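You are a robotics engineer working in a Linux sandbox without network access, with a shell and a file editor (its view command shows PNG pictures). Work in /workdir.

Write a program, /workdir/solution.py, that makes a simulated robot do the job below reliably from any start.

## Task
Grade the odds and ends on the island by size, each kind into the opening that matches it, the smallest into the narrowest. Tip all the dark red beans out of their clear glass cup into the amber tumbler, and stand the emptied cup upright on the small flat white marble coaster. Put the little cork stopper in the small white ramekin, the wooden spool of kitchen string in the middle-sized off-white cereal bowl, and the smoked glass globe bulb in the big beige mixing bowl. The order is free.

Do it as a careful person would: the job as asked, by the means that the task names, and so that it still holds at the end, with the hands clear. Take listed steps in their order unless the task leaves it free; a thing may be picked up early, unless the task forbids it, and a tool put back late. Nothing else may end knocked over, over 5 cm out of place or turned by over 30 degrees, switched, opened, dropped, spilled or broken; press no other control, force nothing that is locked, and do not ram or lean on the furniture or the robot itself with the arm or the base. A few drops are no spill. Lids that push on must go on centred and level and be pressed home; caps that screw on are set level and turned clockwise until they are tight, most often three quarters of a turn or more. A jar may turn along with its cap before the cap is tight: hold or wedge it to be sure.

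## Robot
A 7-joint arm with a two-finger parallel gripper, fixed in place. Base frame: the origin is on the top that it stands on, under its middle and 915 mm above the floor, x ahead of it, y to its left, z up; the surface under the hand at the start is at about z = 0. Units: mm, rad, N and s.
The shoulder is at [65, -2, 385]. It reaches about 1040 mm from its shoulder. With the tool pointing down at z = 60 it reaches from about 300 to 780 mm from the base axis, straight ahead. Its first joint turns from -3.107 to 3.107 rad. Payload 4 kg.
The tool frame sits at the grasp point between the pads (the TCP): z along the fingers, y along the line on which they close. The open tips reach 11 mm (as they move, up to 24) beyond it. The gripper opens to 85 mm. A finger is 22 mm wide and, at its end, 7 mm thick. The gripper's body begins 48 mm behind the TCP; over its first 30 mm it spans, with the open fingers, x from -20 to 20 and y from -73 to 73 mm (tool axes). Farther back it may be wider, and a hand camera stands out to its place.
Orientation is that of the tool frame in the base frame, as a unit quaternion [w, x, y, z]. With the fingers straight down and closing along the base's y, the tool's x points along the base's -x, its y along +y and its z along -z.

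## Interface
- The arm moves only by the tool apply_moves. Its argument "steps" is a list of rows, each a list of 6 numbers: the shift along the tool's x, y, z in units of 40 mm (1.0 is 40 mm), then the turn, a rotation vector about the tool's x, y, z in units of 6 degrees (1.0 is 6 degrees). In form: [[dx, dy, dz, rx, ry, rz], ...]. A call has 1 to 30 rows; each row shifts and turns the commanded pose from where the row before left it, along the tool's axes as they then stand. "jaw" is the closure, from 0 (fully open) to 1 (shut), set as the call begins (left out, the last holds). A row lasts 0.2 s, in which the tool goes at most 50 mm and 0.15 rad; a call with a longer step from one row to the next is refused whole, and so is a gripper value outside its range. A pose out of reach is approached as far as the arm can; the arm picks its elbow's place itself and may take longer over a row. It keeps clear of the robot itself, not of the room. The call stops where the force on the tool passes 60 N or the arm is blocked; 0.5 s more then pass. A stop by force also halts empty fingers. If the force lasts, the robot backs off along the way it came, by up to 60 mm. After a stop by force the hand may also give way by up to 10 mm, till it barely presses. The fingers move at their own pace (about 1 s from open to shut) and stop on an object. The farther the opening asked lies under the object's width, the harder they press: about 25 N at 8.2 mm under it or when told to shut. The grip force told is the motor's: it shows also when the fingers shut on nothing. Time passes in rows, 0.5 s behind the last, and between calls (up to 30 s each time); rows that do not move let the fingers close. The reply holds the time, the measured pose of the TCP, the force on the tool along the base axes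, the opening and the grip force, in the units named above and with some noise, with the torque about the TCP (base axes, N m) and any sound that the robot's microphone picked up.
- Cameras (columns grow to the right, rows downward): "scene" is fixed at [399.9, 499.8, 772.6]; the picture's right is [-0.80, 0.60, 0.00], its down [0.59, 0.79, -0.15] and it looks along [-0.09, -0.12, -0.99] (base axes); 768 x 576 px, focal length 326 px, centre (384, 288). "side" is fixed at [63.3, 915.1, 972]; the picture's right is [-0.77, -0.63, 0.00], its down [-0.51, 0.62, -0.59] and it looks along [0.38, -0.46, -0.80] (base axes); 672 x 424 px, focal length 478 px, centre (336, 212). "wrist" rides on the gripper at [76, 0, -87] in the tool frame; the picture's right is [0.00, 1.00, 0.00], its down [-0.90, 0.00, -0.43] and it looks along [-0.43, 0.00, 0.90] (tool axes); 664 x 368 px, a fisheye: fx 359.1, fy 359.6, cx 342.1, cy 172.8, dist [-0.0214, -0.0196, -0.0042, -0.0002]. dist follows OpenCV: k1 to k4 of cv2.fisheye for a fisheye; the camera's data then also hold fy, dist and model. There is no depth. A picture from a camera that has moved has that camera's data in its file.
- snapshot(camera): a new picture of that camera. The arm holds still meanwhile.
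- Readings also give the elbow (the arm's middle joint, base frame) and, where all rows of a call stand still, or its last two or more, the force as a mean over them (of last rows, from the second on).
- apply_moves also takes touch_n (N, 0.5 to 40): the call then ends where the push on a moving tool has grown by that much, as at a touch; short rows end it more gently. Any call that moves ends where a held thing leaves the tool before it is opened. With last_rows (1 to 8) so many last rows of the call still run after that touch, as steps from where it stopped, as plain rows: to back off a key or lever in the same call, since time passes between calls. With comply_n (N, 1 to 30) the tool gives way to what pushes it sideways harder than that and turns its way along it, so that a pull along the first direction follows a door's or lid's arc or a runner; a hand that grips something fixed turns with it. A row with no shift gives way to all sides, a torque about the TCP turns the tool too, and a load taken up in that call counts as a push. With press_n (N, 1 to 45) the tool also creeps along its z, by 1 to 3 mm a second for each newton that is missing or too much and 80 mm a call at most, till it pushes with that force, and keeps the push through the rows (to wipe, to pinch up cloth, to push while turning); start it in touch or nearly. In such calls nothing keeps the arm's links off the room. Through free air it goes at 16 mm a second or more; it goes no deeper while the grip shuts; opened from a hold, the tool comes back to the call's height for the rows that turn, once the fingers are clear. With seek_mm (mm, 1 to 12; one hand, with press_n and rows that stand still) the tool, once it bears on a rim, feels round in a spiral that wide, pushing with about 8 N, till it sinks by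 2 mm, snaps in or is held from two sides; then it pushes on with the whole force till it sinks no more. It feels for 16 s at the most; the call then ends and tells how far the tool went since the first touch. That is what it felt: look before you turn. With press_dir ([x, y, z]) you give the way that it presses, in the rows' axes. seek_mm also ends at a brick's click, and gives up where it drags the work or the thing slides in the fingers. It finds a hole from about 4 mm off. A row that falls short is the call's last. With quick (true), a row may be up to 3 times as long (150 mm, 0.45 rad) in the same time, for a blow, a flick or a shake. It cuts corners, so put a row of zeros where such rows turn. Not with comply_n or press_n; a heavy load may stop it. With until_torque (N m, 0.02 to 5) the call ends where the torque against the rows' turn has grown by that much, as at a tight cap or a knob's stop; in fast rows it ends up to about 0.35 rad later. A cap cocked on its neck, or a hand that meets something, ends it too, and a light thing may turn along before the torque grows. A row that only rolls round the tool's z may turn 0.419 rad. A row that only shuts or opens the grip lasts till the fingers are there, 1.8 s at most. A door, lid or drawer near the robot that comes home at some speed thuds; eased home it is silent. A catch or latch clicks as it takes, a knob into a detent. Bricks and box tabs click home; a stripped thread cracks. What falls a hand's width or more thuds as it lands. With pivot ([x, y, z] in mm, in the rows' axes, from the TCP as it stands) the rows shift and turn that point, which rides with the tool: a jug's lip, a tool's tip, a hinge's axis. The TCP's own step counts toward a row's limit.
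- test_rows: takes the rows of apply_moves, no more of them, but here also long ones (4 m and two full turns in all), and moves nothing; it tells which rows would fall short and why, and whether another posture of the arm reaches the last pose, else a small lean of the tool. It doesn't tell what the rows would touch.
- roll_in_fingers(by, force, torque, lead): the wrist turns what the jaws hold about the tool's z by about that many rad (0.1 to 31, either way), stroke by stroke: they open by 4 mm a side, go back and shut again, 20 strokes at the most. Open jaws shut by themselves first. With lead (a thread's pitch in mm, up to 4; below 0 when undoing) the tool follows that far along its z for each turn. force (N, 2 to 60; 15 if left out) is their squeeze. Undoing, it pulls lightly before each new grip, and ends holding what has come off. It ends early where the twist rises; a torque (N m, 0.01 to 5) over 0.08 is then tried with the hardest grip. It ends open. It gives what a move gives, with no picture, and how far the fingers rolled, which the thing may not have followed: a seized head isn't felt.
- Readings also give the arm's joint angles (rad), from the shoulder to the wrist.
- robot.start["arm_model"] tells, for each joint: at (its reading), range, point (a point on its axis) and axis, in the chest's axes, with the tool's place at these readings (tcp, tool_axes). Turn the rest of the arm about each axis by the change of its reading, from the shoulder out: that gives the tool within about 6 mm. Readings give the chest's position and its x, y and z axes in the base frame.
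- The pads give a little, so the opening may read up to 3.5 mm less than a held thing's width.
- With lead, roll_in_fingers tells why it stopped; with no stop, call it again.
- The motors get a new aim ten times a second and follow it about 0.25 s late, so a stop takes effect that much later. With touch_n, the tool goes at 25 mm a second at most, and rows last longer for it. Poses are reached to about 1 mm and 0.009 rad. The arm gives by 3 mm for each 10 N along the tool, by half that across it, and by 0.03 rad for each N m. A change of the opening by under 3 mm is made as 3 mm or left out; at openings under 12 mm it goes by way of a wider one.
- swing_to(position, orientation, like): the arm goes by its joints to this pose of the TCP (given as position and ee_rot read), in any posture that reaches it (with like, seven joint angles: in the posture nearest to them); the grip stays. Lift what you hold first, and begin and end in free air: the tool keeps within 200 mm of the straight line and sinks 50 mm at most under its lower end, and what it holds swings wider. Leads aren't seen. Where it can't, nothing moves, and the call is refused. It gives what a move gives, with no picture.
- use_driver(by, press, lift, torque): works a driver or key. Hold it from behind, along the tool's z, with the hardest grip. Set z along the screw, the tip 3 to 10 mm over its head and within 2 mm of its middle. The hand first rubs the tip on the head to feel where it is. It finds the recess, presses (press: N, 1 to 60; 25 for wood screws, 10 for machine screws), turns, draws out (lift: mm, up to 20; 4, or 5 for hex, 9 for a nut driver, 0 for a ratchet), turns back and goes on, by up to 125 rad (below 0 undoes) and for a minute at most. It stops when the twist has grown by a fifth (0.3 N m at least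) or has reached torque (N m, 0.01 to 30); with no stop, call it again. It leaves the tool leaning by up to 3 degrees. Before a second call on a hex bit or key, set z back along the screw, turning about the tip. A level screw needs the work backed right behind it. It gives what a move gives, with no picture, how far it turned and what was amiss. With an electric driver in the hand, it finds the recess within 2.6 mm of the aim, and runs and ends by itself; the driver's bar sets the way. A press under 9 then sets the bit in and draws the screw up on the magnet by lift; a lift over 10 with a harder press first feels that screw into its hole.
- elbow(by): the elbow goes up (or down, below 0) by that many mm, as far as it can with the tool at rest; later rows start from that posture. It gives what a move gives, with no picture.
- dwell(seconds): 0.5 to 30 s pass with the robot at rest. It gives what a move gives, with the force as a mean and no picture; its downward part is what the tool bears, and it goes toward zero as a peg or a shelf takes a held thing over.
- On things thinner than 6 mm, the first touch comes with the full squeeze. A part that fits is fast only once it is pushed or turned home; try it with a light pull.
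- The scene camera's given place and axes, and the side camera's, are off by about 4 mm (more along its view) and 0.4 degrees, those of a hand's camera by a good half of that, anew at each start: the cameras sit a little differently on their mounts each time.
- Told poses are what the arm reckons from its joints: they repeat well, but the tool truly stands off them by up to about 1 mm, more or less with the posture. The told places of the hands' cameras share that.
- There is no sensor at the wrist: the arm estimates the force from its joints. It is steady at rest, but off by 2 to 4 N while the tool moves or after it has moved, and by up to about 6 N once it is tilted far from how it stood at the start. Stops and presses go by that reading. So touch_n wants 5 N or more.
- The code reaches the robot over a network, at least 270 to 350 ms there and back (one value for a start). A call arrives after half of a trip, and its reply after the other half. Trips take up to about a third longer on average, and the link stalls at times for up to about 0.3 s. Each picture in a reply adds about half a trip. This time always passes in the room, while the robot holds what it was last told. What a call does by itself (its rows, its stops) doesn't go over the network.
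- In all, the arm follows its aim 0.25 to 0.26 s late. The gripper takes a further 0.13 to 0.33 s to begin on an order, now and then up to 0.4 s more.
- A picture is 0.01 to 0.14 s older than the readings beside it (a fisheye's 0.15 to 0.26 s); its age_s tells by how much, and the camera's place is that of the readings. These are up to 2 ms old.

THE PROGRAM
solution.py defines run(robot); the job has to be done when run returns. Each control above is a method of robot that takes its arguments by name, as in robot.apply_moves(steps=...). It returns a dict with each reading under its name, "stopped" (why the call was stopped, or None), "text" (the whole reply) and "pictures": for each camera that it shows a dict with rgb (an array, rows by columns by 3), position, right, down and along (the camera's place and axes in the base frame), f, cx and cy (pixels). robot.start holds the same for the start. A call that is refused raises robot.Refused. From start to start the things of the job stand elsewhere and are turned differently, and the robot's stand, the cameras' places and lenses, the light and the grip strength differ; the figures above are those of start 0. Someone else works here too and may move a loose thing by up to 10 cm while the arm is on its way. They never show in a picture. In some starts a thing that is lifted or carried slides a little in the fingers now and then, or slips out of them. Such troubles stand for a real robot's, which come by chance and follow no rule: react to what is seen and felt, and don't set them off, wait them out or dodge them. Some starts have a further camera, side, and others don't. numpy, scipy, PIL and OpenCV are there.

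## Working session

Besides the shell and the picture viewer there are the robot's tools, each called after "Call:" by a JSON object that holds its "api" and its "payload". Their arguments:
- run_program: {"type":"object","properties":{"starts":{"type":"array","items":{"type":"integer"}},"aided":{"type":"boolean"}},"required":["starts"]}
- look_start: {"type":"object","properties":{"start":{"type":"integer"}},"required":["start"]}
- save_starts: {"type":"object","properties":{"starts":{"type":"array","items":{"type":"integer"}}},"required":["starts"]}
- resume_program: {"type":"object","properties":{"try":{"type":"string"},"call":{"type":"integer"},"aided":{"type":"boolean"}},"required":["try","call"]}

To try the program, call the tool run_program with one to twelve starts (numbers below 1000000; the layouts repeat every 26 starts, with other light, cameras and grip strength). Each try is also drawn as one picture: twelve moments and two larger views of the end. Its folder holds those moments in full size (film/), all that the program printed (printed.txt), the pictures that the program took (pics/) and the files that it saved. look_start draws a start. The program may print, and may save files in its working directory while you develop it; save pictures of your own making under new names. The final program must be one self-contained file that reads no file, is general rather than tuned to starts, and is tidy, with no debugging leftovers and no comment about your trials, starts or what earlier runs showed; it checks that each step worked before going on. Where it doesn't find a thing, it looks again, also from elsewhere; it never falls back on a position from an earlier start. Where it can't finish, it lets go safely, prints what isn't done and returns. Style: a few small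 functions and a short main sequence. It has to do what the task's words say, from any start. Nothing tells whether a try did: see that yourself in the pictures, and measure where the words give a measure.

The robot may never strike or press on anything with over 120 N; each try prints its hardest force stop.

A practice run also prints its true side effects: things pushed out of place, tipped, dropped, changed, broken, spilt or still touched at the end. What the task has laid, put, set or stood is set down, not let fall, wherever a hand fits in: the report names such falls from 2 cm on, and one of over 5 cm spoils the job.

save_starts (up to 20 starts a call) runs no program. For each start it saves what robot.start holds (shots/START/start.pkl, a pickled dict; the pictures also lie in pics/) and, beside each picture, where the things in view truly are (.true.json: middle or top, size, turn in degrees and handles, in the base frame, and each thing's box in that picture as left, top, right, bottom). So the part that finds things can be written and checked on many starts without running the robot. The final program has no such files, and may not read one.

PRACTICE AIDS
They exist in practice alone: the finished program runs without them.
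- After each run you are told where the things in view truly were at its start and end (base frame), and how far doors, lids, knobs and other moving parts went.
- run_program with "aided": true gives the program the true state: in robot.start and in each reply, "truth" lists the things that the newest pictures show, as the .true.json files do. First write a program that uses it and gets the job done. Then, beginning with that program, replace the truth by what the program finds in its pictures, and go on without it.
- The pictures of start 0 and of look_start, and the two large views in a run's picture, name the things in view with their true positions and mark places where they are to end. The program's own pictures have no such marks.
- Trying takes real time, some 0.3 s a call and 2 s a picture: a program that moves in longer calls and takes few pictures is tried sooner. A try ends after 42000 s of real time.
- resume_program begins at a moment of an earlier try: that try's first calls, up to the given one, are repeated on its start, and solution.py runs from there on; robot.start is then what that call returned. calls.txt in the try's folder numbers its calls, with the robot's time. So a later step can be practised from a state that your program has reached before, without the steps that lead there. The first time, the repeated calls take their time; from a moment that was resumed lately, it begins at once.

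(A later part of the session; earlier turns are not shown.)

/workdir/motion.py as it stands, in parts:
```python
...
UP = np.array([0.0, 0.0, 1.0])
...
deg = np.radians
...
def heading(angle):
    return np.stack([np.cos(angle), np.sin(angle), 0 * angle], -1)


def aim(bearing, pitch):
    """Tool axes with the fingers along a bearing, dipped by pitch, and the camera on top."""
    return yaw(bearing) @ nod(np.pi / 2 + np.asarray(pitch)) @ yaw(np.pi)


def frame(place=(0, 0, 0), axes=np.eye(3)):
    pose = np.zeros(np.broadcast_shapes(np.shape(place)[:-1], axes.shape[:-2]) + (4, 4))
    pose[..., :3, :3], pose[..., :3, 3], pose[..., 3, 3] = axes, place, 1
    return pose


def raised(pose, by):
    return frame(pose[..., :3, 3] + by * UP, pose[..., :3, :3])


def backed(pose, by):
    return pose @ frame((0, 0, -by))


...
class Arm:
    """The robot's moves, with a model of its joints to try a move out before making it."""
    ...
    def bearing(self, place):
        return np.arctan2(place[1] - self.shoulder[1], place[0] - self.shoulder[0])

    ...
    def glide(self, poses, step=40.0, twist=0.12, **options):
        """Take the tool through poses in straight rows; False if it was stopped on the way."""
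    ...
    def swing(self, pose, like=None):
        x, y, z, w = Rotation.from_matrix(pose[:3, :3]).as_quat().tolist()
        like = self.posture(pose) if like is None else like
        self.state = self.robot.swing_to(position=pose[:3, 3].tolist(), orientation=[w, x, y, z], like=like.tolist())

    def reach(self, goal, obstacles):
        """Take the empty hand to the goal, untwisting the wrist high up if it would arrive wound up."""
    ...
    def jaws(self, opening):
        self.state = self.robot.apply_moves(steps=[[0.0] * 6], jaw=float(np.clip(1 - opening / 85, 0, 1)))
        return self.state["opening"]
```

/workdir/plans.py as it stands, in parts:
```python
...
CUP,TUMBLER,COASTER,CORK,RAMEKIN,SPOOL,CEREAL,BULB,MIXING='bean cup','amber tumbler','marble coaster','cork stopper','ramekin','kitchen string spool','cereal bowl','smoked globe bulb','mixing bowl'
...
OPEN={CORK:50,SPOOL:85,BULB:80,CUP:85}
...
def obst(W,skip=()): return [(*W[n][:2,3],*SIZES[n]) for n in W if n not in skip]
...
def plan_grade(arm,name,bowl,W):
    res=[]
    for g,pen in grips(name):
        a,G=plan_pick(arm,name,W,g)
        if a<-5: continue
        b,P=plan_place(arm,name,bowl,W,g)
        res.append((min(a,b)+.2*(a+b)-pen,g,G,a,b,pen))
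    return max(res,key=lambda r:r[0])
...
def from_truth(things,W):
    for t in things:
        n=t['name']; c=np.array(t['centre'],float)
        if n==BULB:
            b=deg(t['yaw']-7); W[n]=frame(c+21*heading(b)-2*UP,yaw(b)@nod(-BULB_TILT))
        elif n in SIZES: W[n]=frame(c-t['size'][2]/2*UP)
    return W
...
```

```bash
cd /workdir; for s in 5 14; do echo == $s; grep -A30 "^bean cup" runs/008_start$s/log.txt | cut -c1-330; done; echo == 21; head -20 runs/008_start21/log.txt | cut -c1-250; grep MOVED runs/008*/log.txt | cut -c1-250
```

```text
== 5
bean cup [ 21.3  22.   13.4  30.   50.  -10. ]
hover 120.8 [-1.3  0.8  0.6] F [-0.9, 0.7, 3.0] open 36.0 0.0 [ 0.8  1.1  0.2  1.7  0.1 -0.7 -0.2] []
pre 123.6  F [-1.2, -0.2, 3.2] open 85.2 0.1 [ 0.8  1.3  0.2  1.3  0.1 -0.5 -0.2] []
at 126.2 [ 0.2 -0.3  0.3] F [0.0, 0.4, 2.7] open 85.2 0.0 [ 0.7  1.4  0.1  1.   0.1 -0.3 -0.2] []
shut 128.6 [ 0.4 -0.1  1.2] F [-0.5, -1.2, 3.3] open 75.3 45.0 [ 0.8  1.4  0.1  1.   0.1 -0.3 -0.2] []
lift 131.6 [ 0.1 -0.9 -1.5] F [-0.8, -0.2, -0.6] open 74.7 44.8 [ 0.7  1.2  0.1  1.1  0.2 -0.2 -0.2] []
up 137.2 [69.5 61.4 -2.2] F [-1.2, 0.9, -1.0] open 74.7 45.2 [ 0.5  0.9  0.1  2.5 -0.1 -1.4 -0.1] ['out of reach, approached as far as the arm can: row 15 (row 15: joint 4 at its end (1 is at the shoulder); short by 16.0 mm and 0.017 rad)']
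45 141.9  F [0.0, 0.6, -1.2] open 74.7 45.0 [-0.3  1.4 -1.1  2.5 -0.4 -1.7  1. ] []
75 153.6  F [-3.0, -2.5, 5.7] open 74.7 45.8 [ 0.6  0.9 -0.2  2.  -1.9 -1.1  1.9] []
   MOVED 75 [494.0, 150.0, 50.0] {'name': 'amber tumbler', 'centre': [466.0, 114.0, 51.0], 'size': [62.0, 63.0, 100.0], 'yaw': -143.0, 'tilt': 50, 'foot_top_z': [-9.0, 111.0]}
90 162.2 [ 0.8  2.  -4.1] F [-0.1, 0.4, -5.7] open 74.7 45.2 [ 0.7  1.  -0.2  2.  -2.  -1.2  2.1] []
   MOVED 90 [466.0, 114.0, 51.0] {'name': 'amber tumbler', 'centre': [462.0, 101.0, 28.0], 'size': [62.0, 63.0, 100.0], 'yaw': 147.0, 'tilt': 89, 'foot_top_z': [-13.0, 69.0]}
105 169.7 [ 0.3  0.8 -2.5] F [0.9, 0.5, -6.6] open 74.7 45.3 [ 0.7  1.1 -0.2  1.8 -2.1 -1.4  2.3] []
120 177.2 [-0.1 -0.4 -1.2] F [-0.4, -0.5, -4.4] open 74.7 44.8 [ 0.7  1.2 -0.2  1.6 -2.1 -1.6  2.5] []
back 182.3  F [0.0, 1.4, -3.5] open 74.7 44.8 [ 0.   0.9 -0.9  2.5 -1.3 -1.4  1.2] ['out of reach, approached as far as the arm can: row 14 (row 14: joint 4 at its end (1 is at the shoulder); short by 3.0 mm and 0.105 rad)']
over 193.2 [ 0.1 -0.5 -0.4] F [-0.5, 0.6, 0.5] open 74.4 45.2 [ 0.4  1.1 -0.2  1.5 -0.2 -0.5  0.3] []
down 195.8  F [-0.3, 1.1, 0.0] open 74.4 44.4 [ 0.4  1.3 -0.2  1.4 -0.1 -0.6  0.3] []
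touch 198.9 [ 0.7 -0.   6.4] F [-1.0, 1.3, 1.6] open 74.4 45.0 [ 0.4  1.3 -0.2  1.4 -0.1 -0.6  0.3] []
open 200.5 [ 0.8 -0.1  6.5] F [-1.0, 0.7, 2.1] open 85.2 0.0 [ 0.4  1.3 -0.2  1.4 -0.1 -0.6  0.3] []
away 203.6  F [0.3, 1.2, 2.0] open 85.2 0.1 [ 0.4  1.1 -0.2  1.9 -0.1 -0.9  0.3] []
== 14
bean cup [ 20.5  22.   13.4  30.   50.  -10. ]
hover 121.6 [-1.3  0.1 -0.9] F [0.1, -2.6, 1.5] open 36.3 0.0 [-0.8  1.2 -0.4  2.2  0.6 -0.9  0.5] []
pre 124.1  F [-0.3, -2.0, 1.2] open 85.3 0.0 [-0.6  1.3 -0.5  2.   0.5 -0.8  0.5] []
at 126.7 [-0.2  0.  -0.4] F [-0.2, -2.7, 1.0] open 85.3 0.2 [-0.5  1.3 -0.5  1.8  0.5 -0.7  0.4] []
shut 128.9 [-0.7  0.   0.5] F [-0.8, -2.7, 1.5] open 74.8 37.7 [-0.5  1.3 -0.5  1.8  0.5 -0.7  0.4] []
lift 131.6 [ 0.1 -0.4 -1. ] F [-0.7, -1.5, -3.4] open 74.8 37.8 [-0.6  1.  -0.6  1.9  0.4 -0.6  0.4] []
up 137.7 [111.9  45.8  -1.6] F [0.6, -3.4, -2.3] open 75.2 38.0 [-1.2  1.2 -0.9  2.5 -0.2 -1.5  0.9] []
45 141.2  F [0.6, -3.1, -1.8] open 74.3 37.6 [-1.2  1.4 -1.   2.5 -0.2 -1.5  1. ] []
75 153.5  F [-2.6, -1.2, 9.2] open 74.3 37.5 [-0.3  0.9 -0.1  2.  -2.  -1.   2. ] []
   MOVED 75 [435.0, -289.0, 50.0] {'name': 'amber tumbler', 'centre': [390.0, -295.0, 54.0], 'size': [62.0, 63.0, 100.0], 'yaw': 14.0, 'tilt': 47, 'foot_top_z': [-5.0, 112.0]}
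90 161.9 [ 2.5  1.8 -5.7] F [1.3, -1.6, -3.6] open 74.3 38.0 [-0.3  1.  -0.1  1.9 -2.1 -1.1  2.2] []
   MOVED 90 [390.0, -295.0, 54.0] {'name': 'amber tumbler', 'centre': [343.0, -292.0, 30.0], 'size': [62.0, 63.0, 100.0], 'yaw': 82.0, 'tilt': 88, 'foot_top_z': [-8.0, 69.0]}
105 170.3 [ 0.   0.3 -1.5] F [0.6, -1.7, -2.6] open 74.3 37.7 [-0.2  1.1 -0.1  1.9 -2.1 -1.3  2.3] []
120 177.7 [-0.4  0.  -2.2] F [-0.6, -1.6, -3.1] open 74.3 37.3 [-0.2  1.2 -0.1  1.7 -2.2 -1.5  2.6] []
back 181.8  F [2.0, -2.2, -2.3] open 74.3 37.8 [-0.7  0.7 -0.4  2.5 -1.3 -1.   1.2] ['out of reach, approached as far as the arm can: row 13 (row 13: joint 4 at its end (1 is at the shoulder); short by 3.0 mm and 0.105 rad)']
over 195.2 [-0.3  0.8 -3.1] F [1.2, -2.0, -1.7] open 74.8 38.4 [-0.3  1.2  0.4  1.1 -2.6  0.3  2.3] []
down 198.6  F [1.1, -2.8, -0.4] open 74.8 37.9 [-0.2  1.4  0.5  1.  -2.8  0.4  2.3] []
touch 201.0 [ 1.   1.2 11.3] F [1.5, -3.8, 1.6] open 74.8 37.9 [-0.2  1.4  0.5  1.  -2.8  0.4  2.3] []
open 202.5 [ 0.8  1.2 11.2] F [1.5, -2.9, 1.3] open 85.3 0.0 [-0.2  1.4  0.5  1.  -2.8  0.4  2.3] []
away 205.6  F [1.4, -2.0, 1.4] open 85.3 0.0 [-0.1  1.2  0.6  1.6 -2.9  0.7  2.4] []
== 21
home 8.2  F [-0.3, 1.5, 4.1] open 85.3 0.0 [ 0.7  0.2 -0.1  1.8  0.   0.6 -0. ] []
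survey 10.7  F [1.8, 2.1, 2.0] open 85.3 0.1 [ 0.4  0.1  0.1  1.8 -0.   0.9  0. ] []
survey 14.0  F [2.8, 2.0, 2.3] open 85.3 0.0 [ 0.7  0.1 -0.   1.8  0.   0.9  0. ] []
survey 16.6  F [1.3, 2.9, 1.6] open 85.3 0.1 [ 1.   0.2 -0.3  1.8  0.1  0.9 -0.1] []
survey 20.4  F [1.2, 0.4, 2.8] open 85.3 0.1 [ 1.   0.5 -0.1  1.8  0.2  0.2 -0.2] []
survey 24.1  F [1.0, 1.0, 2.8] open 85.3 0.0 [ 0.4  0.5 -0.1  1.8  0.1  0.2 -0.1] []
smoked globe bulb [16.5 11.6  1. ]
hover 33.0 [ 0.   0.9 -2.3] F [1.8, 0.3, 1.4] open 85.3 0.1 [ 1.6  1.2  0.5  0.6 -0.3  1.3 -2. ] []
pre 35.0  F [1.6, 1.1, 2.9] open 80.4 0.0 [ 1.6  1.3  0.5  0.6 -0.3  1.2 -2. ] []
at 37.8 [0.9 0.1 0. ] F [2.3, 1.1, 2.9] open 80.4 0.0 [ 1.6  1.4  0.5  0.6 -0.3  1.1 -2. ] []
shut 40.0 [1.  0.1 0.5] F [1.5, 1.4, 3.7] open 64.0 39.7 [ 1.6  1.4  0.5  0.6 -0.3  1.1 -2. ] []
lift 42.2 [  0.2  -1.  -49.3] F [1.8, 1.0, 2.1] open 48.3 0.1 [ 1.6  1.3  0.5  0.6 -0.3  1.2 -2. ] ['stopped in row 5: the held thing left the tool; the commanded pose is now the measured one']
over 47.5 [-1.  -0.6 -0.2] F [3.3, 1.0, 3.0] open 48.3 0.2 [ 0.8  0.5 -0.1  2.1  0.1  0.5 -0.1] []
down 50.1  F [1.6, 2.9, 0.8] open 48.3 0.1 [ 0.9  0.8 -0.   2.1  0.1  0.2 -0.1] []
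touch 54.3 [-1.  -1.4 -7.9] F [1.6, 1.4, 1.6] open 48.3 0.0 [ 0.9  0.9 -0.   2.1  0.1  0.1 -0.1] []
open 56.0 [-0.2 -0.2 -7.7] F [2.2, 0.8, 1.5] open 78.3 0.0 [ 0.9  0.9 -0.   2.1  0.1  0.1 -0.1] []
away 58.8  F [2.8, 1.4, 3.3] open 78.3 0.0 [ 0.8  0.5 -0.1  2.1  0.1  0.5 -0.1] []
kitchen string spool [21.7  4.1  0.5]
hover 62.1 [ 0.7 -0.2  0.2] F [3.2, 1.2, 2.0] open 78.3 0.0 [ 0.8  0.8 -0.1  1.5  0.1  0.7 -0. ] []
pre 64.1  F [2.0, -0.6, 4.4] open 85.3 0.3 [ 0.8  0.9 -0.   1.5  0.1  0.6 -0.1] []
runs/008_start12/log.txt:   MOVED bean cup over [847.0, 512.0, 50.0] {'name': 'amber tumbler', 'centre': [793.0, 607.0, 30.0], 'size': [62.0, 63.0, 100.0], 'yaw': 20.0, 'tilt': 89, 'foot_top_z': [-15.0, 75.0]}
runs/008_start14/log.txt:   MOVED smoked globe bulb shut [560.0, 157.0, 44.0] {'name': 'smoked globe bulb', 'centre': [556.0, 154.0, 44.0], 'size': [141.0, 88.0, 93.0], 'yaw': -77.0, 'tilt': 21, 'foot_top_z': [-16.0, 103.0]}
runs/008_start14/log.txt:   MOVED 75 [435.0, -289.0, 50.0] {'name': 'amber tumbler', 'centre': [390.0, -295.0, 54.0], 'size': [62.0, 63.0, 100.0], 'yaw': 14.0, 'tilt': 47, 'foot_top_z': [-5.0, 112.0]}
runs/008_start14/log.txt:   MOVED 90 [390.0, -295.0, 54.0] {'name': 'amber tumbler', 'centre': [343.0, -292.0, 30.0], 'size': [62.0, 63.0, 100.0], 'yaw': 82.0, 'tilt': 88, 'foot_top_z': [-8.0, 69.0]}
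runs/008_start20/log.txt:   MOVED smoked globe bulb shut [322.0, 616.0, 44.0] {'name': 'smoked globe bulb', 'centre': [320.0, 612.0, 44.0], 'size': [141.0, 88.0, 93.0], 'yaw': -37.0, 'tilt': 21, 'foot_top_z': [-16.0, 103.0]}
runs/008_start24/log.txt:   MOVED smoked globe bulb shut [292.0, 602.0, 44.0] {'name': 'smoked globe bulb', 'centre': [291.0, 599.0, 44.0], 'size': [141.0, 88.0, 93.0], 'yaw': -31.0, 'tilt': 21, 'foot_top_z': [-16.0, 103.0]}
runs/008_start24/log.txt:   MOVED kitchen string spool pre [547.0, 344.0, 30.0] {'name': 'kitchen string spool', 'centre': [509.0, 279.0, 30.0], 'size': [60.0, 60.0, 60.0], 'yaw': 157.0, 'tilt': 0, 'foot_top_z': [0.0, 60.0]}
runs/008_start5/log.txt:   MOVED smoked globe bulb shut [339.0, 623.0, 44.0] {'name': 'smoked globe bulb', 'centre': [337.0, 618.0, 44.0], 'size': [141.0, 88.0, 93.0], 'yaw': -37.0, 'tilt': 21, 'foot_top_z': [-16.0, 103.0]}
runs/008_start5/log.txt:   MOVED 75 [494.0, 150.0, 50.0] {'name': 'amber tumbler', 'centre': [466.0, 114.0, 51.0], 'size': [62.0, 63.0, 100.0], 'yaw': -143.0, 'tilt': 50, 'foot_top_z': [-9.0, 111.0]}
runs/008_start5/log.txt:   MOVED 90 [466.0, 114.0, 51.0] {'name': 'amber tumbler', 'centre': [462.0, 101.0, 28.0], 'size': [62.0, 63.0, 100.0], 'yaw': 147.0, 'tilt': 89, 'foot_top_z': [-13.0, 69.0]}
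```

```bash
cd /workdir; cat sh.py; cat kin.py; cat mont.py; cat runs/008_start12/calls.txt | cut -c1-200 | tail -32
```

```text
import pickle,cv2,sys,numpy as np,re
from mont import mont
S=pickle.load(open(f'runs/{sys.argv[1]}/shots.pkl','rb'))
ims=[]
for n,c,r in S:
    if c==sys.argv[2] and re.search(sys.argv[3],str(n)):
        im=r['pictures'][c]['rgb'][...,::-1].copy(); cv2.putText(im,str(n)[-14:],(5,25),0,1,(0,0,255),2); ims.append(im)
cv2.imwrite('v/a.png',mont(ims,4,450))
import numpy as np
from scipy.spatial.transform import Rotation as Rot
def rot(v): return Rot.from_rotvec(v).as_matrix()
def rotvec(R): return Rot.from_matrix(R).as_rotvec()
def quat2R(q): return Rot.from_quat([q[1],q[2],q[3],q[0]]).as_matrix()
def R2quat(R):
    q=Rot.from_matrix(R).as_quat(); return [float(q[3]),float(q[0]),float(q[1]),float(q[2])]
def tool(az,pitch,roll=0.0):
    """z points along azimuth az, pitch below level; camera (tool x) on top/outward"""
    z=np.array([np.cos(az)*np.cos(pitch),np.sin(az)*np.cos(pitch),-np.sin(pitch)])
    x=np.array([np.cos(az)*np.sin(pitch),np.sin(az)*np.sin(pitch),np.cos(pitch)])
    return np.column_stack([x,np.cross(z,x),z])@rot([0,0,roll])
class Arm:
    def __init__(s,start):
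        m=start['arm_model']; c=np.array(start['chest position'])
        s.at=np.array(m['at']); s.range=np.array(m['range']); s.point=np.array(m['point'])+c; s.axis=np.array(m['axis'])
        s.axis/=np.linalg.norm(s.axis,axis=1)[:,None]
        s.tcp=np.array(m['tcp'])+c; s.R=np.array(m['tool_axes']).T
    def fk(s,q):
        R=np.eye(3); t=np.zeros(3); P=[];A=[]
        for i in range(7):
            P.append(R@s.point[i]+t); A.append(R@s.axis[i])
            Ri=rot(s.axis[i]*(q[i]-s.at[i])); t=t+R@(s.point[i]-Ri@s.point[i]); R=R@Ri
        return R@s.tcp+t,R@s.R,np.array(P),np.array(A)
    def ik(s,p,R,q,it=100):
        q=np.array(q,float)
        for _ in range(it):
            p0,R0,P,A=s.fk(q)
            e=np.r_[(p-p0)/300,rotvec(R@R0.T)]
            if np.abs(e).max()<1e-4: break
            J=np.vstack([np.cross(A,p0-P).T/300,A.T])
            dq=J.T@np.linalg.solve(J@J.T+1e-3*np.eye(6),e)
            q=np.clip(q+dq*min(1,0.3/np.abs(dq).max()),s.range[:,0],s.range[:,1])
        return q,np.abs(e).max()
import cv2
def project(cam,P):
    P=np.asarray(P,float); d=P-cam['position']
    x,y,z=d@cam['right'],d@cam['down'],d@cam['along']
    if 'dist' in cam:
        r=np.hypot(x,y)+1e-9; th=np.arctan2(r,z); k=cam['dist']; t2=th*th
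        s=th*(1+t2*(k[0]+t2*(k[1]+t2*(k[2]+t2*k[3]))))/r
        return np.stack([cam['cx']+cam['f']*x*s,cam['cy']+cam['fy']*y*s],-1)
    return np.stack([cam['cx']+cam['f']*x/z,cam['cy']+cam['f']*y/z],-1)
def plane(cam,o,ex,ey,nx,ny,step):
    u=(np.arange(nx)-(nx-1)/2)*step; v=-(np.arange(ny)-(ny-1)/2)*step
    P=np.asarray(o)+u[None,:,None]*np.asarray(ex)+v[:,None,None]*np.asarray(ey)
    uv=project(cam,P).astype(np.float32)
    return cv2.remap(cam['rgb'],uv[...,0],uv[...,1],cv2.INTER_CUBIC)
def ray(cam,uv):
    x=(uv[0]-cam['cx'])/cam['f']; y=(uv[1]-cam['cy'])/cam.get('fy',cam['f'])
    if 'dist' in cam:
        rd=np.hypot(x,y)+1e-12; th=rd; k=cam['dist']
        for _ in range(10):
            t2=th*th; th=rd/(1+t2*(k[0]+t2*(k[1]+t2*(k[2]+t2*k[3]))))
        x,y=x*np.tan(th)/rd,y*np.tan(th)/rd
    d=cam['right']*x+cam['down']*y+cam['along']; return d/np.linalg.norm(d)
def tri(cams,uvs):
    A=np.zeros((3,3));b=np.zeros(3)
    for c,uv in zip(cams,uvs):
        d=ray(c,uv);M=np.eye(3)-np.outer(d,d);A+=M;b+=M@c['position']
    return np.linalg.solve(A,b)
import pickle, numpy as np, cv2, sys
def mont(ims, cols, w):
    out=[]
    for im in ims:
        h=int(im.shape[0]*w/im.shape[1]); out.append(cv2.resize(im,(w,h),interpolation=cv2.INTER_AREA if w<im.shape[1] else cv2.INTER_CUBIC))
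    H=max(o.shape[0] for o in out)
    out=[np.pad(o,((0,H-o.shape[0]),(0,0),(0,0))) for o in out]
    while len(out)%cols: out.append(np.zeros_like(out[0]))
    return np.vstack([np.hstack(out[i:i+cols]) for i in range(0,len(out),cols)])
if __name__=='__main__':
    cam=sys.argv[1]; ims=[]
    for s in sys.argv[3:]:
        d=pickle.load(open(f'shots/{s}/start.pkl','rb'))
        im=d['pictures'][cam]['rgb'][...,::-1].copy()
        cv2.putText(im,s,(5,25),0,1,(0,0,255),2); ims.append(im)
    cv2.imwrite(sys.argv[2],mont(ims,3,640))
82 128.4 s apply_moves
83 128.8 s snapshot
84 131.3 s apply_moves
85 131.7 s snapshot
86 138.5 s apply_moves
87 140.9 s elbow
88 141.2 s snapshot
89 143.3 s apply_moves
90 146.7 s elbow
91 147.0 s snapshot
92 154.1 s apply_moves
93 155.7 s apply_moves
94 156.1 s snapshot
95 163.1 s apply_moves
96 163.4 s snapshot
97 170.4 s apply_moves
98 170.8 s snapshot
99 177.8 s apply_moves
100 178.2 s snapshot
101 183.3 s apply_moves
102 183.7 s snapshot
103 188.3 s apply_moves
104 192.0 s elbow
105 192.3 s snapshot
106 194.9 s apply_moves
107 195.2 s snapshot
108 198.9 s apply_moves
109 200.4 s apply_moves
110 200.8 s snapshot
111 203.5 s apply_moves
112 203.8 s snapshot
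113 204.4 s snapshot
```

```bash
cd /workdir; cat > tr.py <<'E'
import pickle,sys,numpy as np
S=pickle.load(open(f'runs/{sys.argv[1]}/shots.pkl','rb'))
for n,c,r in S:
    for t in r.get('truth',[]):
        if sys.argv[2] in t['name'] and (len(sys.argv)<4 or sys.argv[3] in n): print(n,c,np.round(r['arm']['position']),r['arm']['opening'],{k:v for k,v in t.items() if k not in('name','box','foot_top_z')})
E
python3 tr.py 008_start21 bulb | head -14; echo; python3 tr.py 008_start12 bulb bulb; echo;  python3 tr.py 008_start20 cork cork; grep -A12 "^cork" runs/008_start20/log.txt | cut -c1-200; echo; python3 tr.py 008_start24 spool spool
```

```text
survey wrist [476. 107. 380.] 85.3 {'centre': [230.0, 684.0, 44.0], 'size': [141.0, 88.0, 93.0], 'yaw': -31.0, 'tilt': 21}
survey wrist [373. 294. 380.] 85.3 {'centre': [230.0, 684.0, 44.0], 'size': [141.0, 88.0, 93.0], 'yaw': -31.0, 'tilt': 21}
survey wrist [193. 409. 380.] 85.3 {'centre': [230.0, 684.0, 44.0], 'size': [141.0, 88.0, 93.0], 'yaw': -31.0, 'tilt': 21}
survey wrist [363. 575. 330.] 85.3 {'centre': [230.0, 684.0, 44.0], 'size': [141.0, 88.0, 93.0], 'yaw': -31.0, 'tilt': 21}
survey wrist [653. 267. 330.] 85.3 {'centre': [230.0, 684.0, 44.0], 'size': [141.0, 88.0, 93.0], 'yaw': -31.0, 'tilt': 21}
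survey scene [653. 267. 330.] 85.3 {'centre': [230.0, 684.0, 44.0], 'size': [141.0, 88.0, 93.0], 'yaw': -31.0, 'tilt': 21}
survey side [653. 267. 330.] 85.3 {'centre': [230.0, 684.0, 44.0], 'size': [141.0, 88.0, 93.0], 'yaw': -31.0, 'tilt': 21}
smoked globe bulb hover wrist [176. 700. 174.] 85.3 {'centre': [230.0, 684.0, 44.0], 'size': [141.0, 88.0, 93.0], 'yaw': -31.0, 'tilt': 21}
smoked globe bulb pre wrist [193. 700.  93.] 80.4 {'centre': [230.0, 684.0, 44.0], 'size': [141.0, 88.0, 93.0], 'yaw': -31.0, 'tilt': 21}
smoked globe bulb at wrist [208. 701.  30.] 80.4 {'centre': [230.0, 684.0, 44.0], 'size': [141.0, 88.0, 93.0], 'yaw': -31.0, 'tilt': 21}
smoked globe bulb shut wrist [208. 701.  30.] 64.0 {'centre': [230.0, 681.0, 44.0], 'size': [141.0, 88.0, 93.0], 'yaw': -29.0, 'tilt': 21}
smoked globe bulb lift wrist [207. 700. 111.] 48.3 {'centre': [241.0, 679.0, 46.0], 'size': [141.0, 88.0, 93.0], 'yaw': -12.0, 'tilt': 29}
smoked globe bulb over wrist [295. 293. 164.] 48.3 {'centre': [241.0, 679.0, 46.0], 'size': [141.0, 88.0, 93.0], 'yaw': -12.0, 'tilt': 29}
smoked globe bulb down wrist [297. 295.  56.] 48.3 {'centre': [241.0, 679.0, 46.0], 'size': [141.0, 88.0, 93.0], 'yaw': -12.0, 'tilt': 29}

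smoked globe bulb hover wrist [221. 678. 177.] 85.0 {'centre': [273.0, 662.0, 44.0], 'size': [141.0, 88.0, 93.0], 'yaw': -31.0, 'tilt': 21}
smoked globe bulb pre wrist [236. 679.  93.] 80.5 {'centre': [273.0, 662.0, 44.0], 'size': [141.0, 88.0, 93.0], 'yaw': -31.0, 'tilt': 21}
smoked globe bulb at wrist [251. 679.  30.] 80.5 {'centre': [273.0, 662.0, 44.0], 'size': [141.0, 88.0, 93.0], 'yaw': -31.0, 'tilt': 21}
smoked globe bulb shut wrist [251. 680.  31.] 64.4 {'centre': [272.0, 660.0, 44.0], 'size': [141.0, 88.0, 93.0], 'yaw': -30.0, 'tilt': 21}
smoked globe bulb lift wrist [250. 680. 160.] 58.8 {'centre': [278.0, 655.0, 166.0], 'size': [141.0, 88.0, 93.0], 'yaw': -25.0, 'tilt': 33}
smoked globe bulb over wrist [305. 299. 162.] 58.8 {'centre': [331.0, 327.0, 164.0], 'size': [141.0, 88.0, 93.0], 'yaw': 60.0, 'tilt': 32}
smoked globe bulb down wrist [304. 301.  56.] 58.8 {'centre': [330.0, 329.0, 58.0], 'size': [141.0, 88.0, 93.0], 'yaw': 60.0, 'tilt': 32}
smoked globe bulb open wrist [304. 301.  51.] 78.4 {'centre': [330.0, 328.0, 53.0], 'size': [141.0, 88.0, 93.0], 'yaw': 60.0, 'tilt': 29}
smoked globe bulb away wrist [302. 298. 180.] 78.4 {'centre': [330.0, 328.0, 53.0], 'size': [141.0, 88.0, 93.0], 'yaw': 60.0, 'tilt': 29}
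smoked globe bulb away scene [302. 298. 180.] 78.4 {'centre': [330.0, 328.0, 53.0], 'size': [141.0, 88.0, 93.0], 'yaw': 60.0, 'tilt': 29}

cork stopper hover wrist [356. 467. 182.] 74.4 {'centre': [370.0, 491.0, 17.0], 'size': [25.0, 25.0, 34.0], 'yaw': 84.0, 'tilt': 0}
cork stopper pre wrist [364. 481.  99.] 50.4 {'centre': [370.0, 491.0, 17.0], 'size': [25.0, 25.0, 34.0], 'yaw': 84.0, 'tilt': 0}
cork stopper at wrist [368. 488.  33.] 50.4 {'centre': [370.0, 491.0, 17.0], 'size': [25.0, 25.0, 34.0], 'yaw': 84.0, 'tilt': 0}
cork stopper shut wrist [368. 488.  33.] 24.1 {'centre': [370.0, 491.0, 17.0], 'size': [25.0, 25.0, 34.0], 'yaw': 83.0, 'tilt': 1}
cork stopper lift wrist [369. 490. 164.] 24.1 {'centre': [370.0, 493.0, 147.0], 'size': [25.0, 25.0, 34.0], 'yaw': 83.0, 'tilt': 1}
cork stopper over wrist [647. 135. 158.] 22.8 {'centre': [656.0, 137.0, 178.0], 'size': [25.0, 25.0, 34.0], 'yaw': 40.0, 'tilt': 8}
cork stopper down wrist [648. 134.  52.] 22.8 {'centre': [657.0, 137.0, 72.0], 'size': [25.0, 25.0, 34.0], 'yaw': 40.0, 'tilt': 8}
cork stopper open wrist [647. 134.  32.] 35.6 {'centre': [640.0, 135.0, 18.0], 'size': [25.0, 25.0, 34.0], 'yaw': 111.0, 'tilt': 86}
cork stopper away wrist [625. 128. 160.] 35.6 {'centre': [639.0, 136.0, 18.0], 'size': [25.0, 25.0, 34.0], 'yaw': 112.0, 'tilt': 86}
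cork stopper away scene [625. 128. 160.] 35.6 {'centre': [639.0, 136.0, 18.0], 'size': [25.0, 25.0, 34.0], 'yaw': 112.0, 'tilt': 86}
cork stopper [20.8  7.3  0.5]
hover 87.6 [ 0.9 -0.4  0.2] F [0.2, -2.4, -1.9] open 74.4 0.0 [ 0.9  0.7 -0.2  1.6  0.3  0.6 -0.2] []
pre 89.5  F [-0.5, -0.3, -0.5] open 50.4 0.0 [ 0.9  0.9 -0.2  1.6  0.3  0.5 -0.2] []
at 92.0 [-0.9 -1.1 -1.2] F [0.4, -2.7, 1.3] open 50.4 0.0 [ 0.9  1.  -0.1  1.6  0.3  0.4 -0.2] []
shut 94.1 [-0.8 -1.1 -0.6] F [0.3, -2.7, 1.7] open 24.1 23.7 [ 0.9  1.  -0.1  1.6  0.3  0.4 -0.2] []
lift 96.8 [-0.3  0.3 -0. ] F [-2.0, 1.0, -2.1] open 24.1 23.9 [ 0.9  0.8 -0.2  1.5  0.3  0.7 -0.2] []
over 101.5 [-0.4  0.2 -1.4] F [-0.4, 0.7, -1.7] open 22.8 20.8 [ 0.2  0.8 -0.1  1.4  0.1  0.7 -0.1] []
down 104.0  F [-0.2, -2.2, -0.4] open 22.8 20.8 [ 0.2  1.  -0.1  1.5  0.1  0.5 -0.1] []
touch 108.1 [-0.3 -0.8 -7. ] F [-1.5, -1.9, 0.5] open 22.8 21.4 [ 0.2  1.1 -0.1  1.5  0.1  0.4 -0.1] []
open 109.5 [-0.1 -1.  -7.5] F [-1.2, -2.2, 1.0] open 35.6 0.1 [ 0.2  1.1 -0.1  1.5  0.1  0.4 -0.1] []
away 112.1  F [0.4, -0.5, -2.8] open 35.6 0.0 [ 0.2  0.8 -0.1  1.5  0.1  0.6 -0.1] []
bean cup [22.  14.2 10.4 45.  50.  80. ]
hover 115.8 [ 1.1  1.2 -1.3] F [-1.1, -1.5, 0.5] open 35.6 0.1 [ 0.7  0.8  0.1  1.9  0.1 -0.4 -0.2] []

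kitchen string spool hover wrist [526. 328. 187.] 78.4 {'centre': [547.0, 344.0, 30.0], 'size': [60.0, 60.0, 60.0], 'yaw': 153.0, 'tilt': 0}
kitchen string spool pre wrist [538. 338. 104.] 85.0 {'centre': [509.0, 279.0, 30.0], 'size': [60.0, 60.0, 60.0], 'yaw': 157.0, 'tilt': 0}
kitchen string spool hover wrist [509. 279. 190.] 85.0 {'centre': [509.0, 279.0, 30.0], 'size': [60.0, 60.0, 60.0], 'yaw': 157.0, 'tilt': 0}
kitchen string spool pre wrist [509. 279. 105.] 85.0 {'centre': [509.0, 279.0, 30.0], 'size': [60.0, 60.0, 60.0], 'yaw': 157.0, 'tilt': 0}
kitchen string spool at wrist [509. 279.  40.] 85.0 {'centre': [509.0, 279.0, 30.0], 'size': [60.0, 60.0, 60.0], 'yaw': 157.0, 'tilt': 0}
kitchen string spool shut wrist [509. 279.  40.] 57.7 {'centre': [509.0, 279.0, 30.0], 'size': [60.0, 60.0, 60.0], 'yaw': 156.0, 'tilt': 0}
kitchen string spool lift wrist [509. 279. 170.] 57.7 {'centre': [509.0, 280.0, 160.0], 'size': [60.0, 60.0, 60.0], 'yaw': 156.0, 'tilt': 0}
kitchen string spool over wrist [468.  59. 168.] 57.7 {'centre': [470.0, 60.0, 158.0], 'size': [60.0, 60.0, 60.0], 'yaw': 168.0, 'tilt': 1}
kitchen string spool down wrist [466.  60.  57.] 56.0 {'centre': [468.0, 60.0, 47.0], 'size': [60.0, 60.0, 60.0], 'yaw': 168.0, 'tilt': 0}
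kitchen string spool open wrist [467.  59.  48.] 74.5 {'centre': [469.0, 60.0, 37.0], 'size': [60.0, 60.0, 60.0], 'yaw': 167.0, 'tilt': 0}
kitchen string spool away wrist [468.  59. 178.] 74.5 {'centre': [469.0, 60.0, 37.0], 'size': [60.0, 60.0, 60.0], 'yaw': 167.0, 'tilt': 0}
kitchen string spool away scene [468.  59. 178.] 74.5 {'centre': [469.0, 60.0, 37.0], 'size': [60.0, 60.0, 60.0], 'yaw': 167.0, 'tilt': 0}
```

```bash
cd /workdir; python3 sh.py 008_start21 wrist 'bulb'; for s in 5 12 14 20 21 24; do grep -E "^(shut|lift|over)" runs/008_start$s/log.txt | awk '{for(i=1;i<=NF;i++) if($i=="open") printf "%s %s | ", $1, $(i+1)}'; echo; done
```

```text
shut 62.3 | lift 56.7 | over 56.7 | shut 60.1 | lift 60.1 | over 60.1 | shut 23.9 | lift 23.9 | over 23.9 | shut 75.3 | lift 74.7 | over 74.4 | 
shut 64.4 | lift 58.8 | over 58.8 | shut 55.6 | lift 55.6 | over 55.6 | shut 24.1 | lift 24.1 | over 24.1 | shut 74.9 | lift 74.9 | over 74.9 | 
shut 64.5 | lift 64.5 | over 64.5 | shut 56.1 | lift 56.1 | over 56.1 | shut 23.9 | lift 23.9 | over 23.9 | shut 74.8 | lift 74.8 | over 74.8 | 
shut 64.4 | lift 64.4 | over 62.0 | shut 56.0 | lift 56.0 | over 55.2 | shut 24.1 | lift 24.1 | over 22.8 | shut 76.0 | lift 76.0 | over 75.7 | 
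shut 64.0 | lift 48.3 | over 48.3 | shut 55.6 | lift 55.6 | over 55.6 | shut 23.9 | lift 23.9 | over 23.9 | shut 73.9 | lift 73.9 | over 73.9 | 
shut 63.7 | lift 63.7 | over 61.9 | shut 57.7 | lift 57.7 | over 57.7 | shut 24.1 | lift 24.1 | over 24.1 | shut 76.3 | lift 76.3 | over 75.6 | 
```

View /workdir/v/a.png

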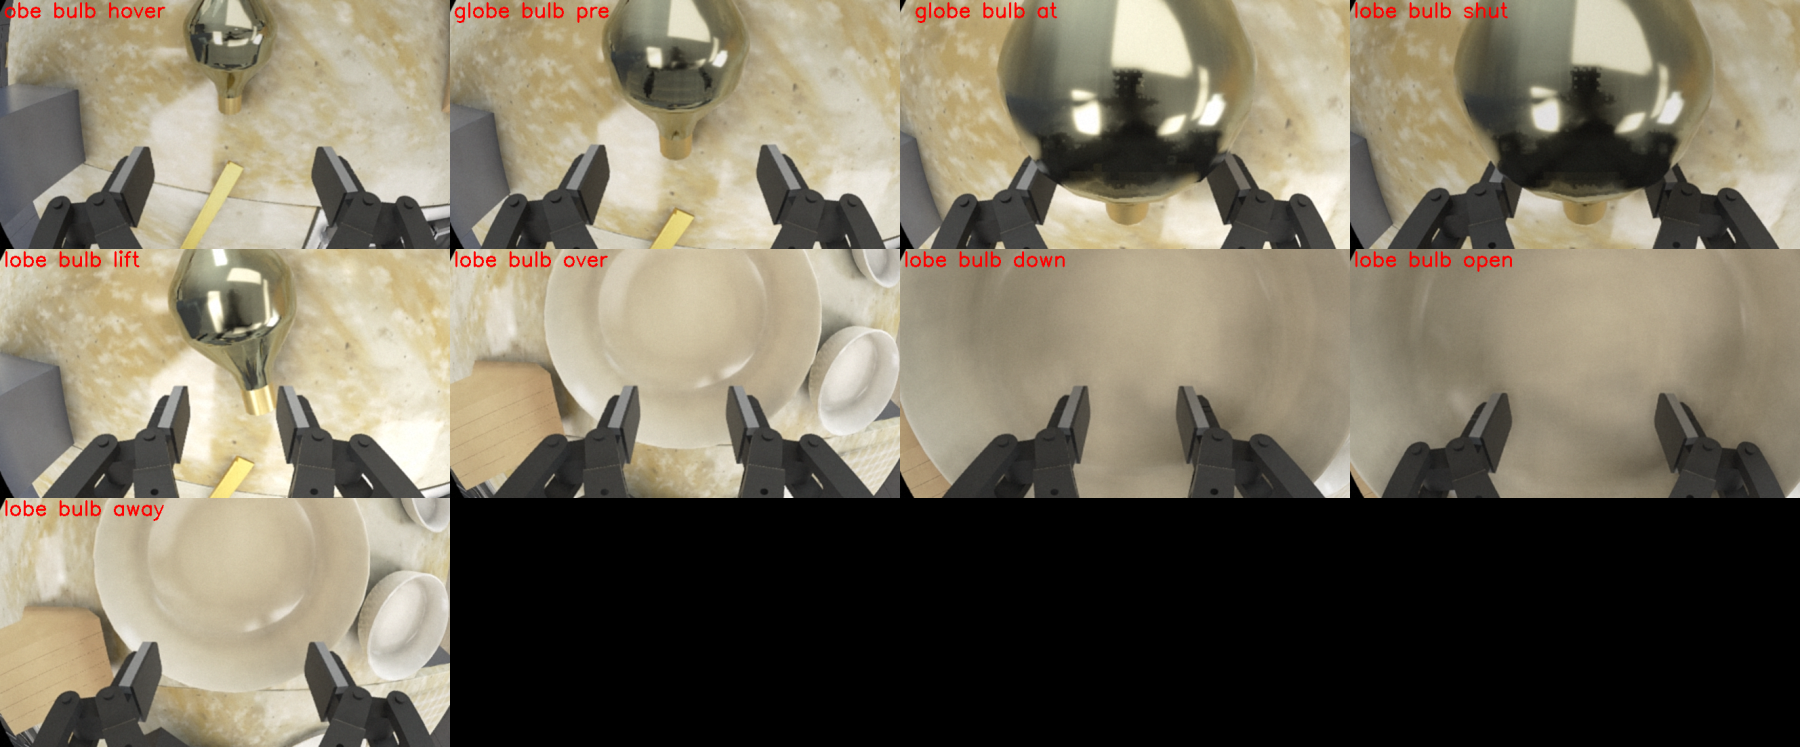

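```bash
cd /workdir; cat > solution.py <<'E'
import sys,os,pickle,time
sys.path.insert(0,'/workdir')
from plans import *
def run(robot):
    sys.stdout=open('log.txt','w',buffering=1)
    W=from_truth(robot.start['truth'],{})
    arm=Arm(robot); shots=[]
    def log(tag,name):
        s=arm.state
        r=robot.snapshot(camera='wrist'); r['arm']=s; shots.append((tag,'wrist',r))
        t=[t for t in r['truth'] if t['name']==name]
        from_truth(t,W)
        rel=(np.linalg.inv(arm.pose)@np.r_[t[0]['centre'],1])[:3].round() if t else None
        print(tag,s['t'],'open',s['opening'],s['grip_force'],'z',s['position'][2],'rel',rel,t and (t[0]['centre'],t[0]['yaw'],t[0]['tilt']),s['stopped'],[l for l in s['text'].split('\n') if 'sound' in l or 'hear' in l])
    try:
        b=np.mean([arm.bearing(W[n][:3,3]) for n in W if 'block' not in n])
        arm.swing(frame(arm.shoulder*[1,1,0]+520*heading(b)+380*UP,aim(b,deg(60))))
        for name,bowl in ((BULB,MIXING),(BULB,MIXING),(BULB,MIXING),(CORK,RAMEKIN),(CORK,RAMEKIN)):
            for k in range(3):
                g,G=plan_grade(arm,name,bowl,W)[1:3]; c=W[name].copy()
                arm.reach(backed(G,150),obst(W)); arm.glide(backed(G,65),step=30,jaw=1-OPEN[name]/85); log('pre',name)
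                if np.abs(W[name]-c).max()<3: break
                arm.glide(backed(G,150))
            arm.glide(G,step=12); log('at',name)
            arm.jaws(0); log('shut',name)
            arm.glide(raised(G,30),step=10); log('lift30',name)
            arm.glide(raised(G,130),step=20); log('lift',name)
            far=raised(G,130); far[:2,3]+=150*heading(arm.bearing(G[:3,3])+np.pi)[:2]
            if arm.state['opening']>10:
                arm.glide([far,raised(G,130)]*2,step=35); log('carry',name)
            if arm.state['opening']>10:
                arm.glide(raised(G,25),step=20); arm.glide(raised(G,-10),step=1.5,touch_n=5); log('touch',name)
            arm.jaws(OPEN[name]); arm.glide(backed(G,150)); log('away',name); print()
    finally:
        pickle.dump(shots,open('shots.pkl','wb'))
E
```

```text
(no output)
```

Call:
{"api": "run_program", "payload": {"starts": [21,12,20,5], "aided": true}}

```text
start 21: the program ran to its end; ended at 172 s after 100 calls; force stops 0; side effects: none; picture: runs/009_start21/film.png
truly, at the start (base frame, mm): bean cup middle [637.0, 785.0, 50.0], turned 43.0 degrees; amber tumbler middle [599.0, 353.0, 50.0], turned -35.0 degrees; marble coaster middle [567.0, 661.0, 4.0], turned 79.0 degrees; cork stopper middle [677.0, 393.0, 17.0], turned 129.0 degrees; ramekin middle [558.0, 240.0, 20.0], turned -39.0 degrees; kitchen string spool middle [474.0, 455.0, 30.0], turned -24.0 degrees; cereal bowl middle [437.0, 124.0, 30.0], turned -121.0 degrees; smoked globe bulb middle [230.0, 684.0, 44.0], turned -31.0 degrees; mixing bowl middle [310.0, 312.0, 45.0], turned 42.0 degrees
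truly, at the end (base frame, mm): bean cup middle [637.0, 785.0, 50.0], turned 43.0 degrees; amber tumbler middle [599.0, 353.0, 50.0], turned -35.0 degrees; marble coaster middle [567.0, 661.0, 4.0], turned 79.0 degrees; cork stopper middle [676.0, 394.0, 17.0], turned 127.0 degrees; ramekin middle [558.0, 240.0, 20.0], turned -39.0 degrees; kitchen string spool middle [474.0, 455.0, 30.0], turned -24.0 degrees; cereal bowl middle [437.0, 124.0, 30.0], turned -121.0 degrees; smoked globe bulb middle [178.0, 733.0, 44.0], turned -13.0 degrees; mixing bowl middle [310.0, 312.0, 45.0], turned 42.0 degrees

start 12: the program ran to its end; ended at 169 s after 100 calls; force stops 0; side effects: none; picture: runs/009_start12/film.png
truly, at the start (base frame, mm): bean cup middle [493.0, 457.0, 50.0], turned 4.0 degrees; amber tumbler middle [846.0, 512.0, 50.0], turned -20.0 degrees; marble coaster middle [709.0, 618.0, 4.0], turned -31.0 degrees; cork stopper middle [617.0, 438.0, 17.0], turned -44.0 degrees; ramekin middle [555.0, 294.0, 20.0], turned 50.0 degrees; kitchen string spool middle [355.0, 503.0, 30.0], turned -155.0 degrees; cereal bowl middle [426.0, 63.0, 30.0], turned 120.0 degrees; smoked globe bulb middle [273.0, 662.0, 44.0], turned -31.0 degrees; mixing bowl middle [319.0, 318.0, 45.0], turned -41.0 degrees
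truly, at the end (base frame, mm): bean cup middle [493.0, 457.0, 50.0], turned 4.0 degrees; amber tumbler middle [846.0, 512.0, 50.0], turned -20.0 degrees; marble coaster middle [709.0, 618.0, 4.0], turned -31.0 degrees; cork stopper middle [618.0, 438.0, 17.0], turned -44.0 degrees; ramekin middle [555.0, 294.0, 20.0], turned 50.0 degrees; kitchen string spool middle [355.0, 503.0, 30.0], turned -155.0 degrees; cereal bowl middle [426.0, 63.0, 30.0], turned 120.0 degrees; smoked globe bulb middle [227.0, 585.0, 30.0], turned 43.0 degrees; mixing bowl middle [319.0, 318.0, 45.0], turned -41.0 degrees

start 20: the program ran to its end; ended at 150 s after 91 calls; force stops 0; side effects: none; picture: runs/009_start20/film.png
truly, at the start (base frame, mm): bean cup middle [654.0, 470.0, 50.0], turned -77.0 degrees; amber tumbler middle [758.0, 384.0, 50.0], turned 140.0 degrees; marble coaster middle [825.0, 491.0, 4.0], turned 48.0 degrees; cork stopper middle [370.0, 491.0, 17.0], turned 84.0 degrees; ramekin middle [649.0, 135.0, 20.0], turned -54.0 degrees; kitchen string spool middle [558.0, 619.0, 30.0], turned 76.0 degrees; cereal bowl middle [496.0, 49.0, 30.0], turned 164.0 degrees; smoked globe bulb middle [322.0, 616.0, 44.0], turned -39.0 degrees; mixing bowl middle [341.0, 247.0, 45.0], turned 37.0 degrees
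truly, at the end (base frame, mm): bean cup middle [654.0, 470.0, 50.0], turned -77.0 degrees; amber tumbler middle [758.0, 384.0, 50.0], turned 140.0 degrees; marble coaster middle [825.0, 491.0, 4.0], turned 48.0 degrees; cork stopper middle [374.0, 492.0, 17.0], turned 84.0 degrees; ramekin middle [649.0, 135.0, 20.0], turned -54.0 degrees; kitchen string spool middle [558.0, 619.0, 30.0], turned 76.0 degrees; cereal bowl middle [496.0, 49.0, 30.0], turned 164.0 degrees; smoked globe bulb middle [268.0, 654.0, 44.0], turned -14.0 degrees; mixing bowl middle [341.0, 247.0, 45.0], turned 37.0 degrees; slotted wooden block middle [96.0, 346.0, 85.0], turned -49.0 degrees; gold trim strip middle [178.0, 832.0, 6.0], turned -69.0 degrees

start 5: the program ran to its end; ended at 169 s after 96 calls; force stops 0; side effects: none; picture: runs/009_start5/film.png
truly, at the start (base frame, mm): bean cup middle [746.0, 570.0, 50.0], turned -138.0 degrees; amber tumbler middle [494.0, 150.0, 50.0], turned -143.0 degrees; marble coaster middle [747.0, 431.0, 4.0], turned 36.0 degrees; cork stopper middle [513.0, 295.0, 17.0], turned -32.0 degrees; ramekin middle [595.0, 93.0, 20.0], turned 153.0 degrees; kitchen string spool middle [542.0, 430.0, 30.0], turned 176.0 degrees; cereal bowl middle [392.0, 9.0, 30.0], turned -148.0 degrees; smoked globe bulb middle [339.0, 623.0, 44.0], turned -40.0 degrees; mixing bowl middle [336.0, 276.0, 45.0], turned -50.0 degrees
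truly, at the end (base frame, mm): bean cup middle [746.0, 570.0, 50.0], turned -138.0 degrees; amber tumbler middle [494.0, 150.0, 50.0], turned -143.0 degrees; marble coaster middle [747.0, 431.0, 4.0], turned 36.0 degrees; cork stopper middle [510.0, 295.0, 17.0], turned -31.0 degrees; ramekin middle [595.0, 93.0, 20.0], turned 153.0 degrees; kitchen string spool middle [542.0, 430.0, 30.0], turned 176.0 degrees; cereal bowl middle [392.0, 9.0, 30.0], turned -148.0 degrees; smoked globe bulb middle [257.0, 602.0, 32.0], turned 51.0 degrees; mixing bowl middle [336.0, 276.0, 45.0], turned -50.0 degrees; slotted wooden block middle [111.0, 354.0, 85.0], turned -50.0 degrees
```

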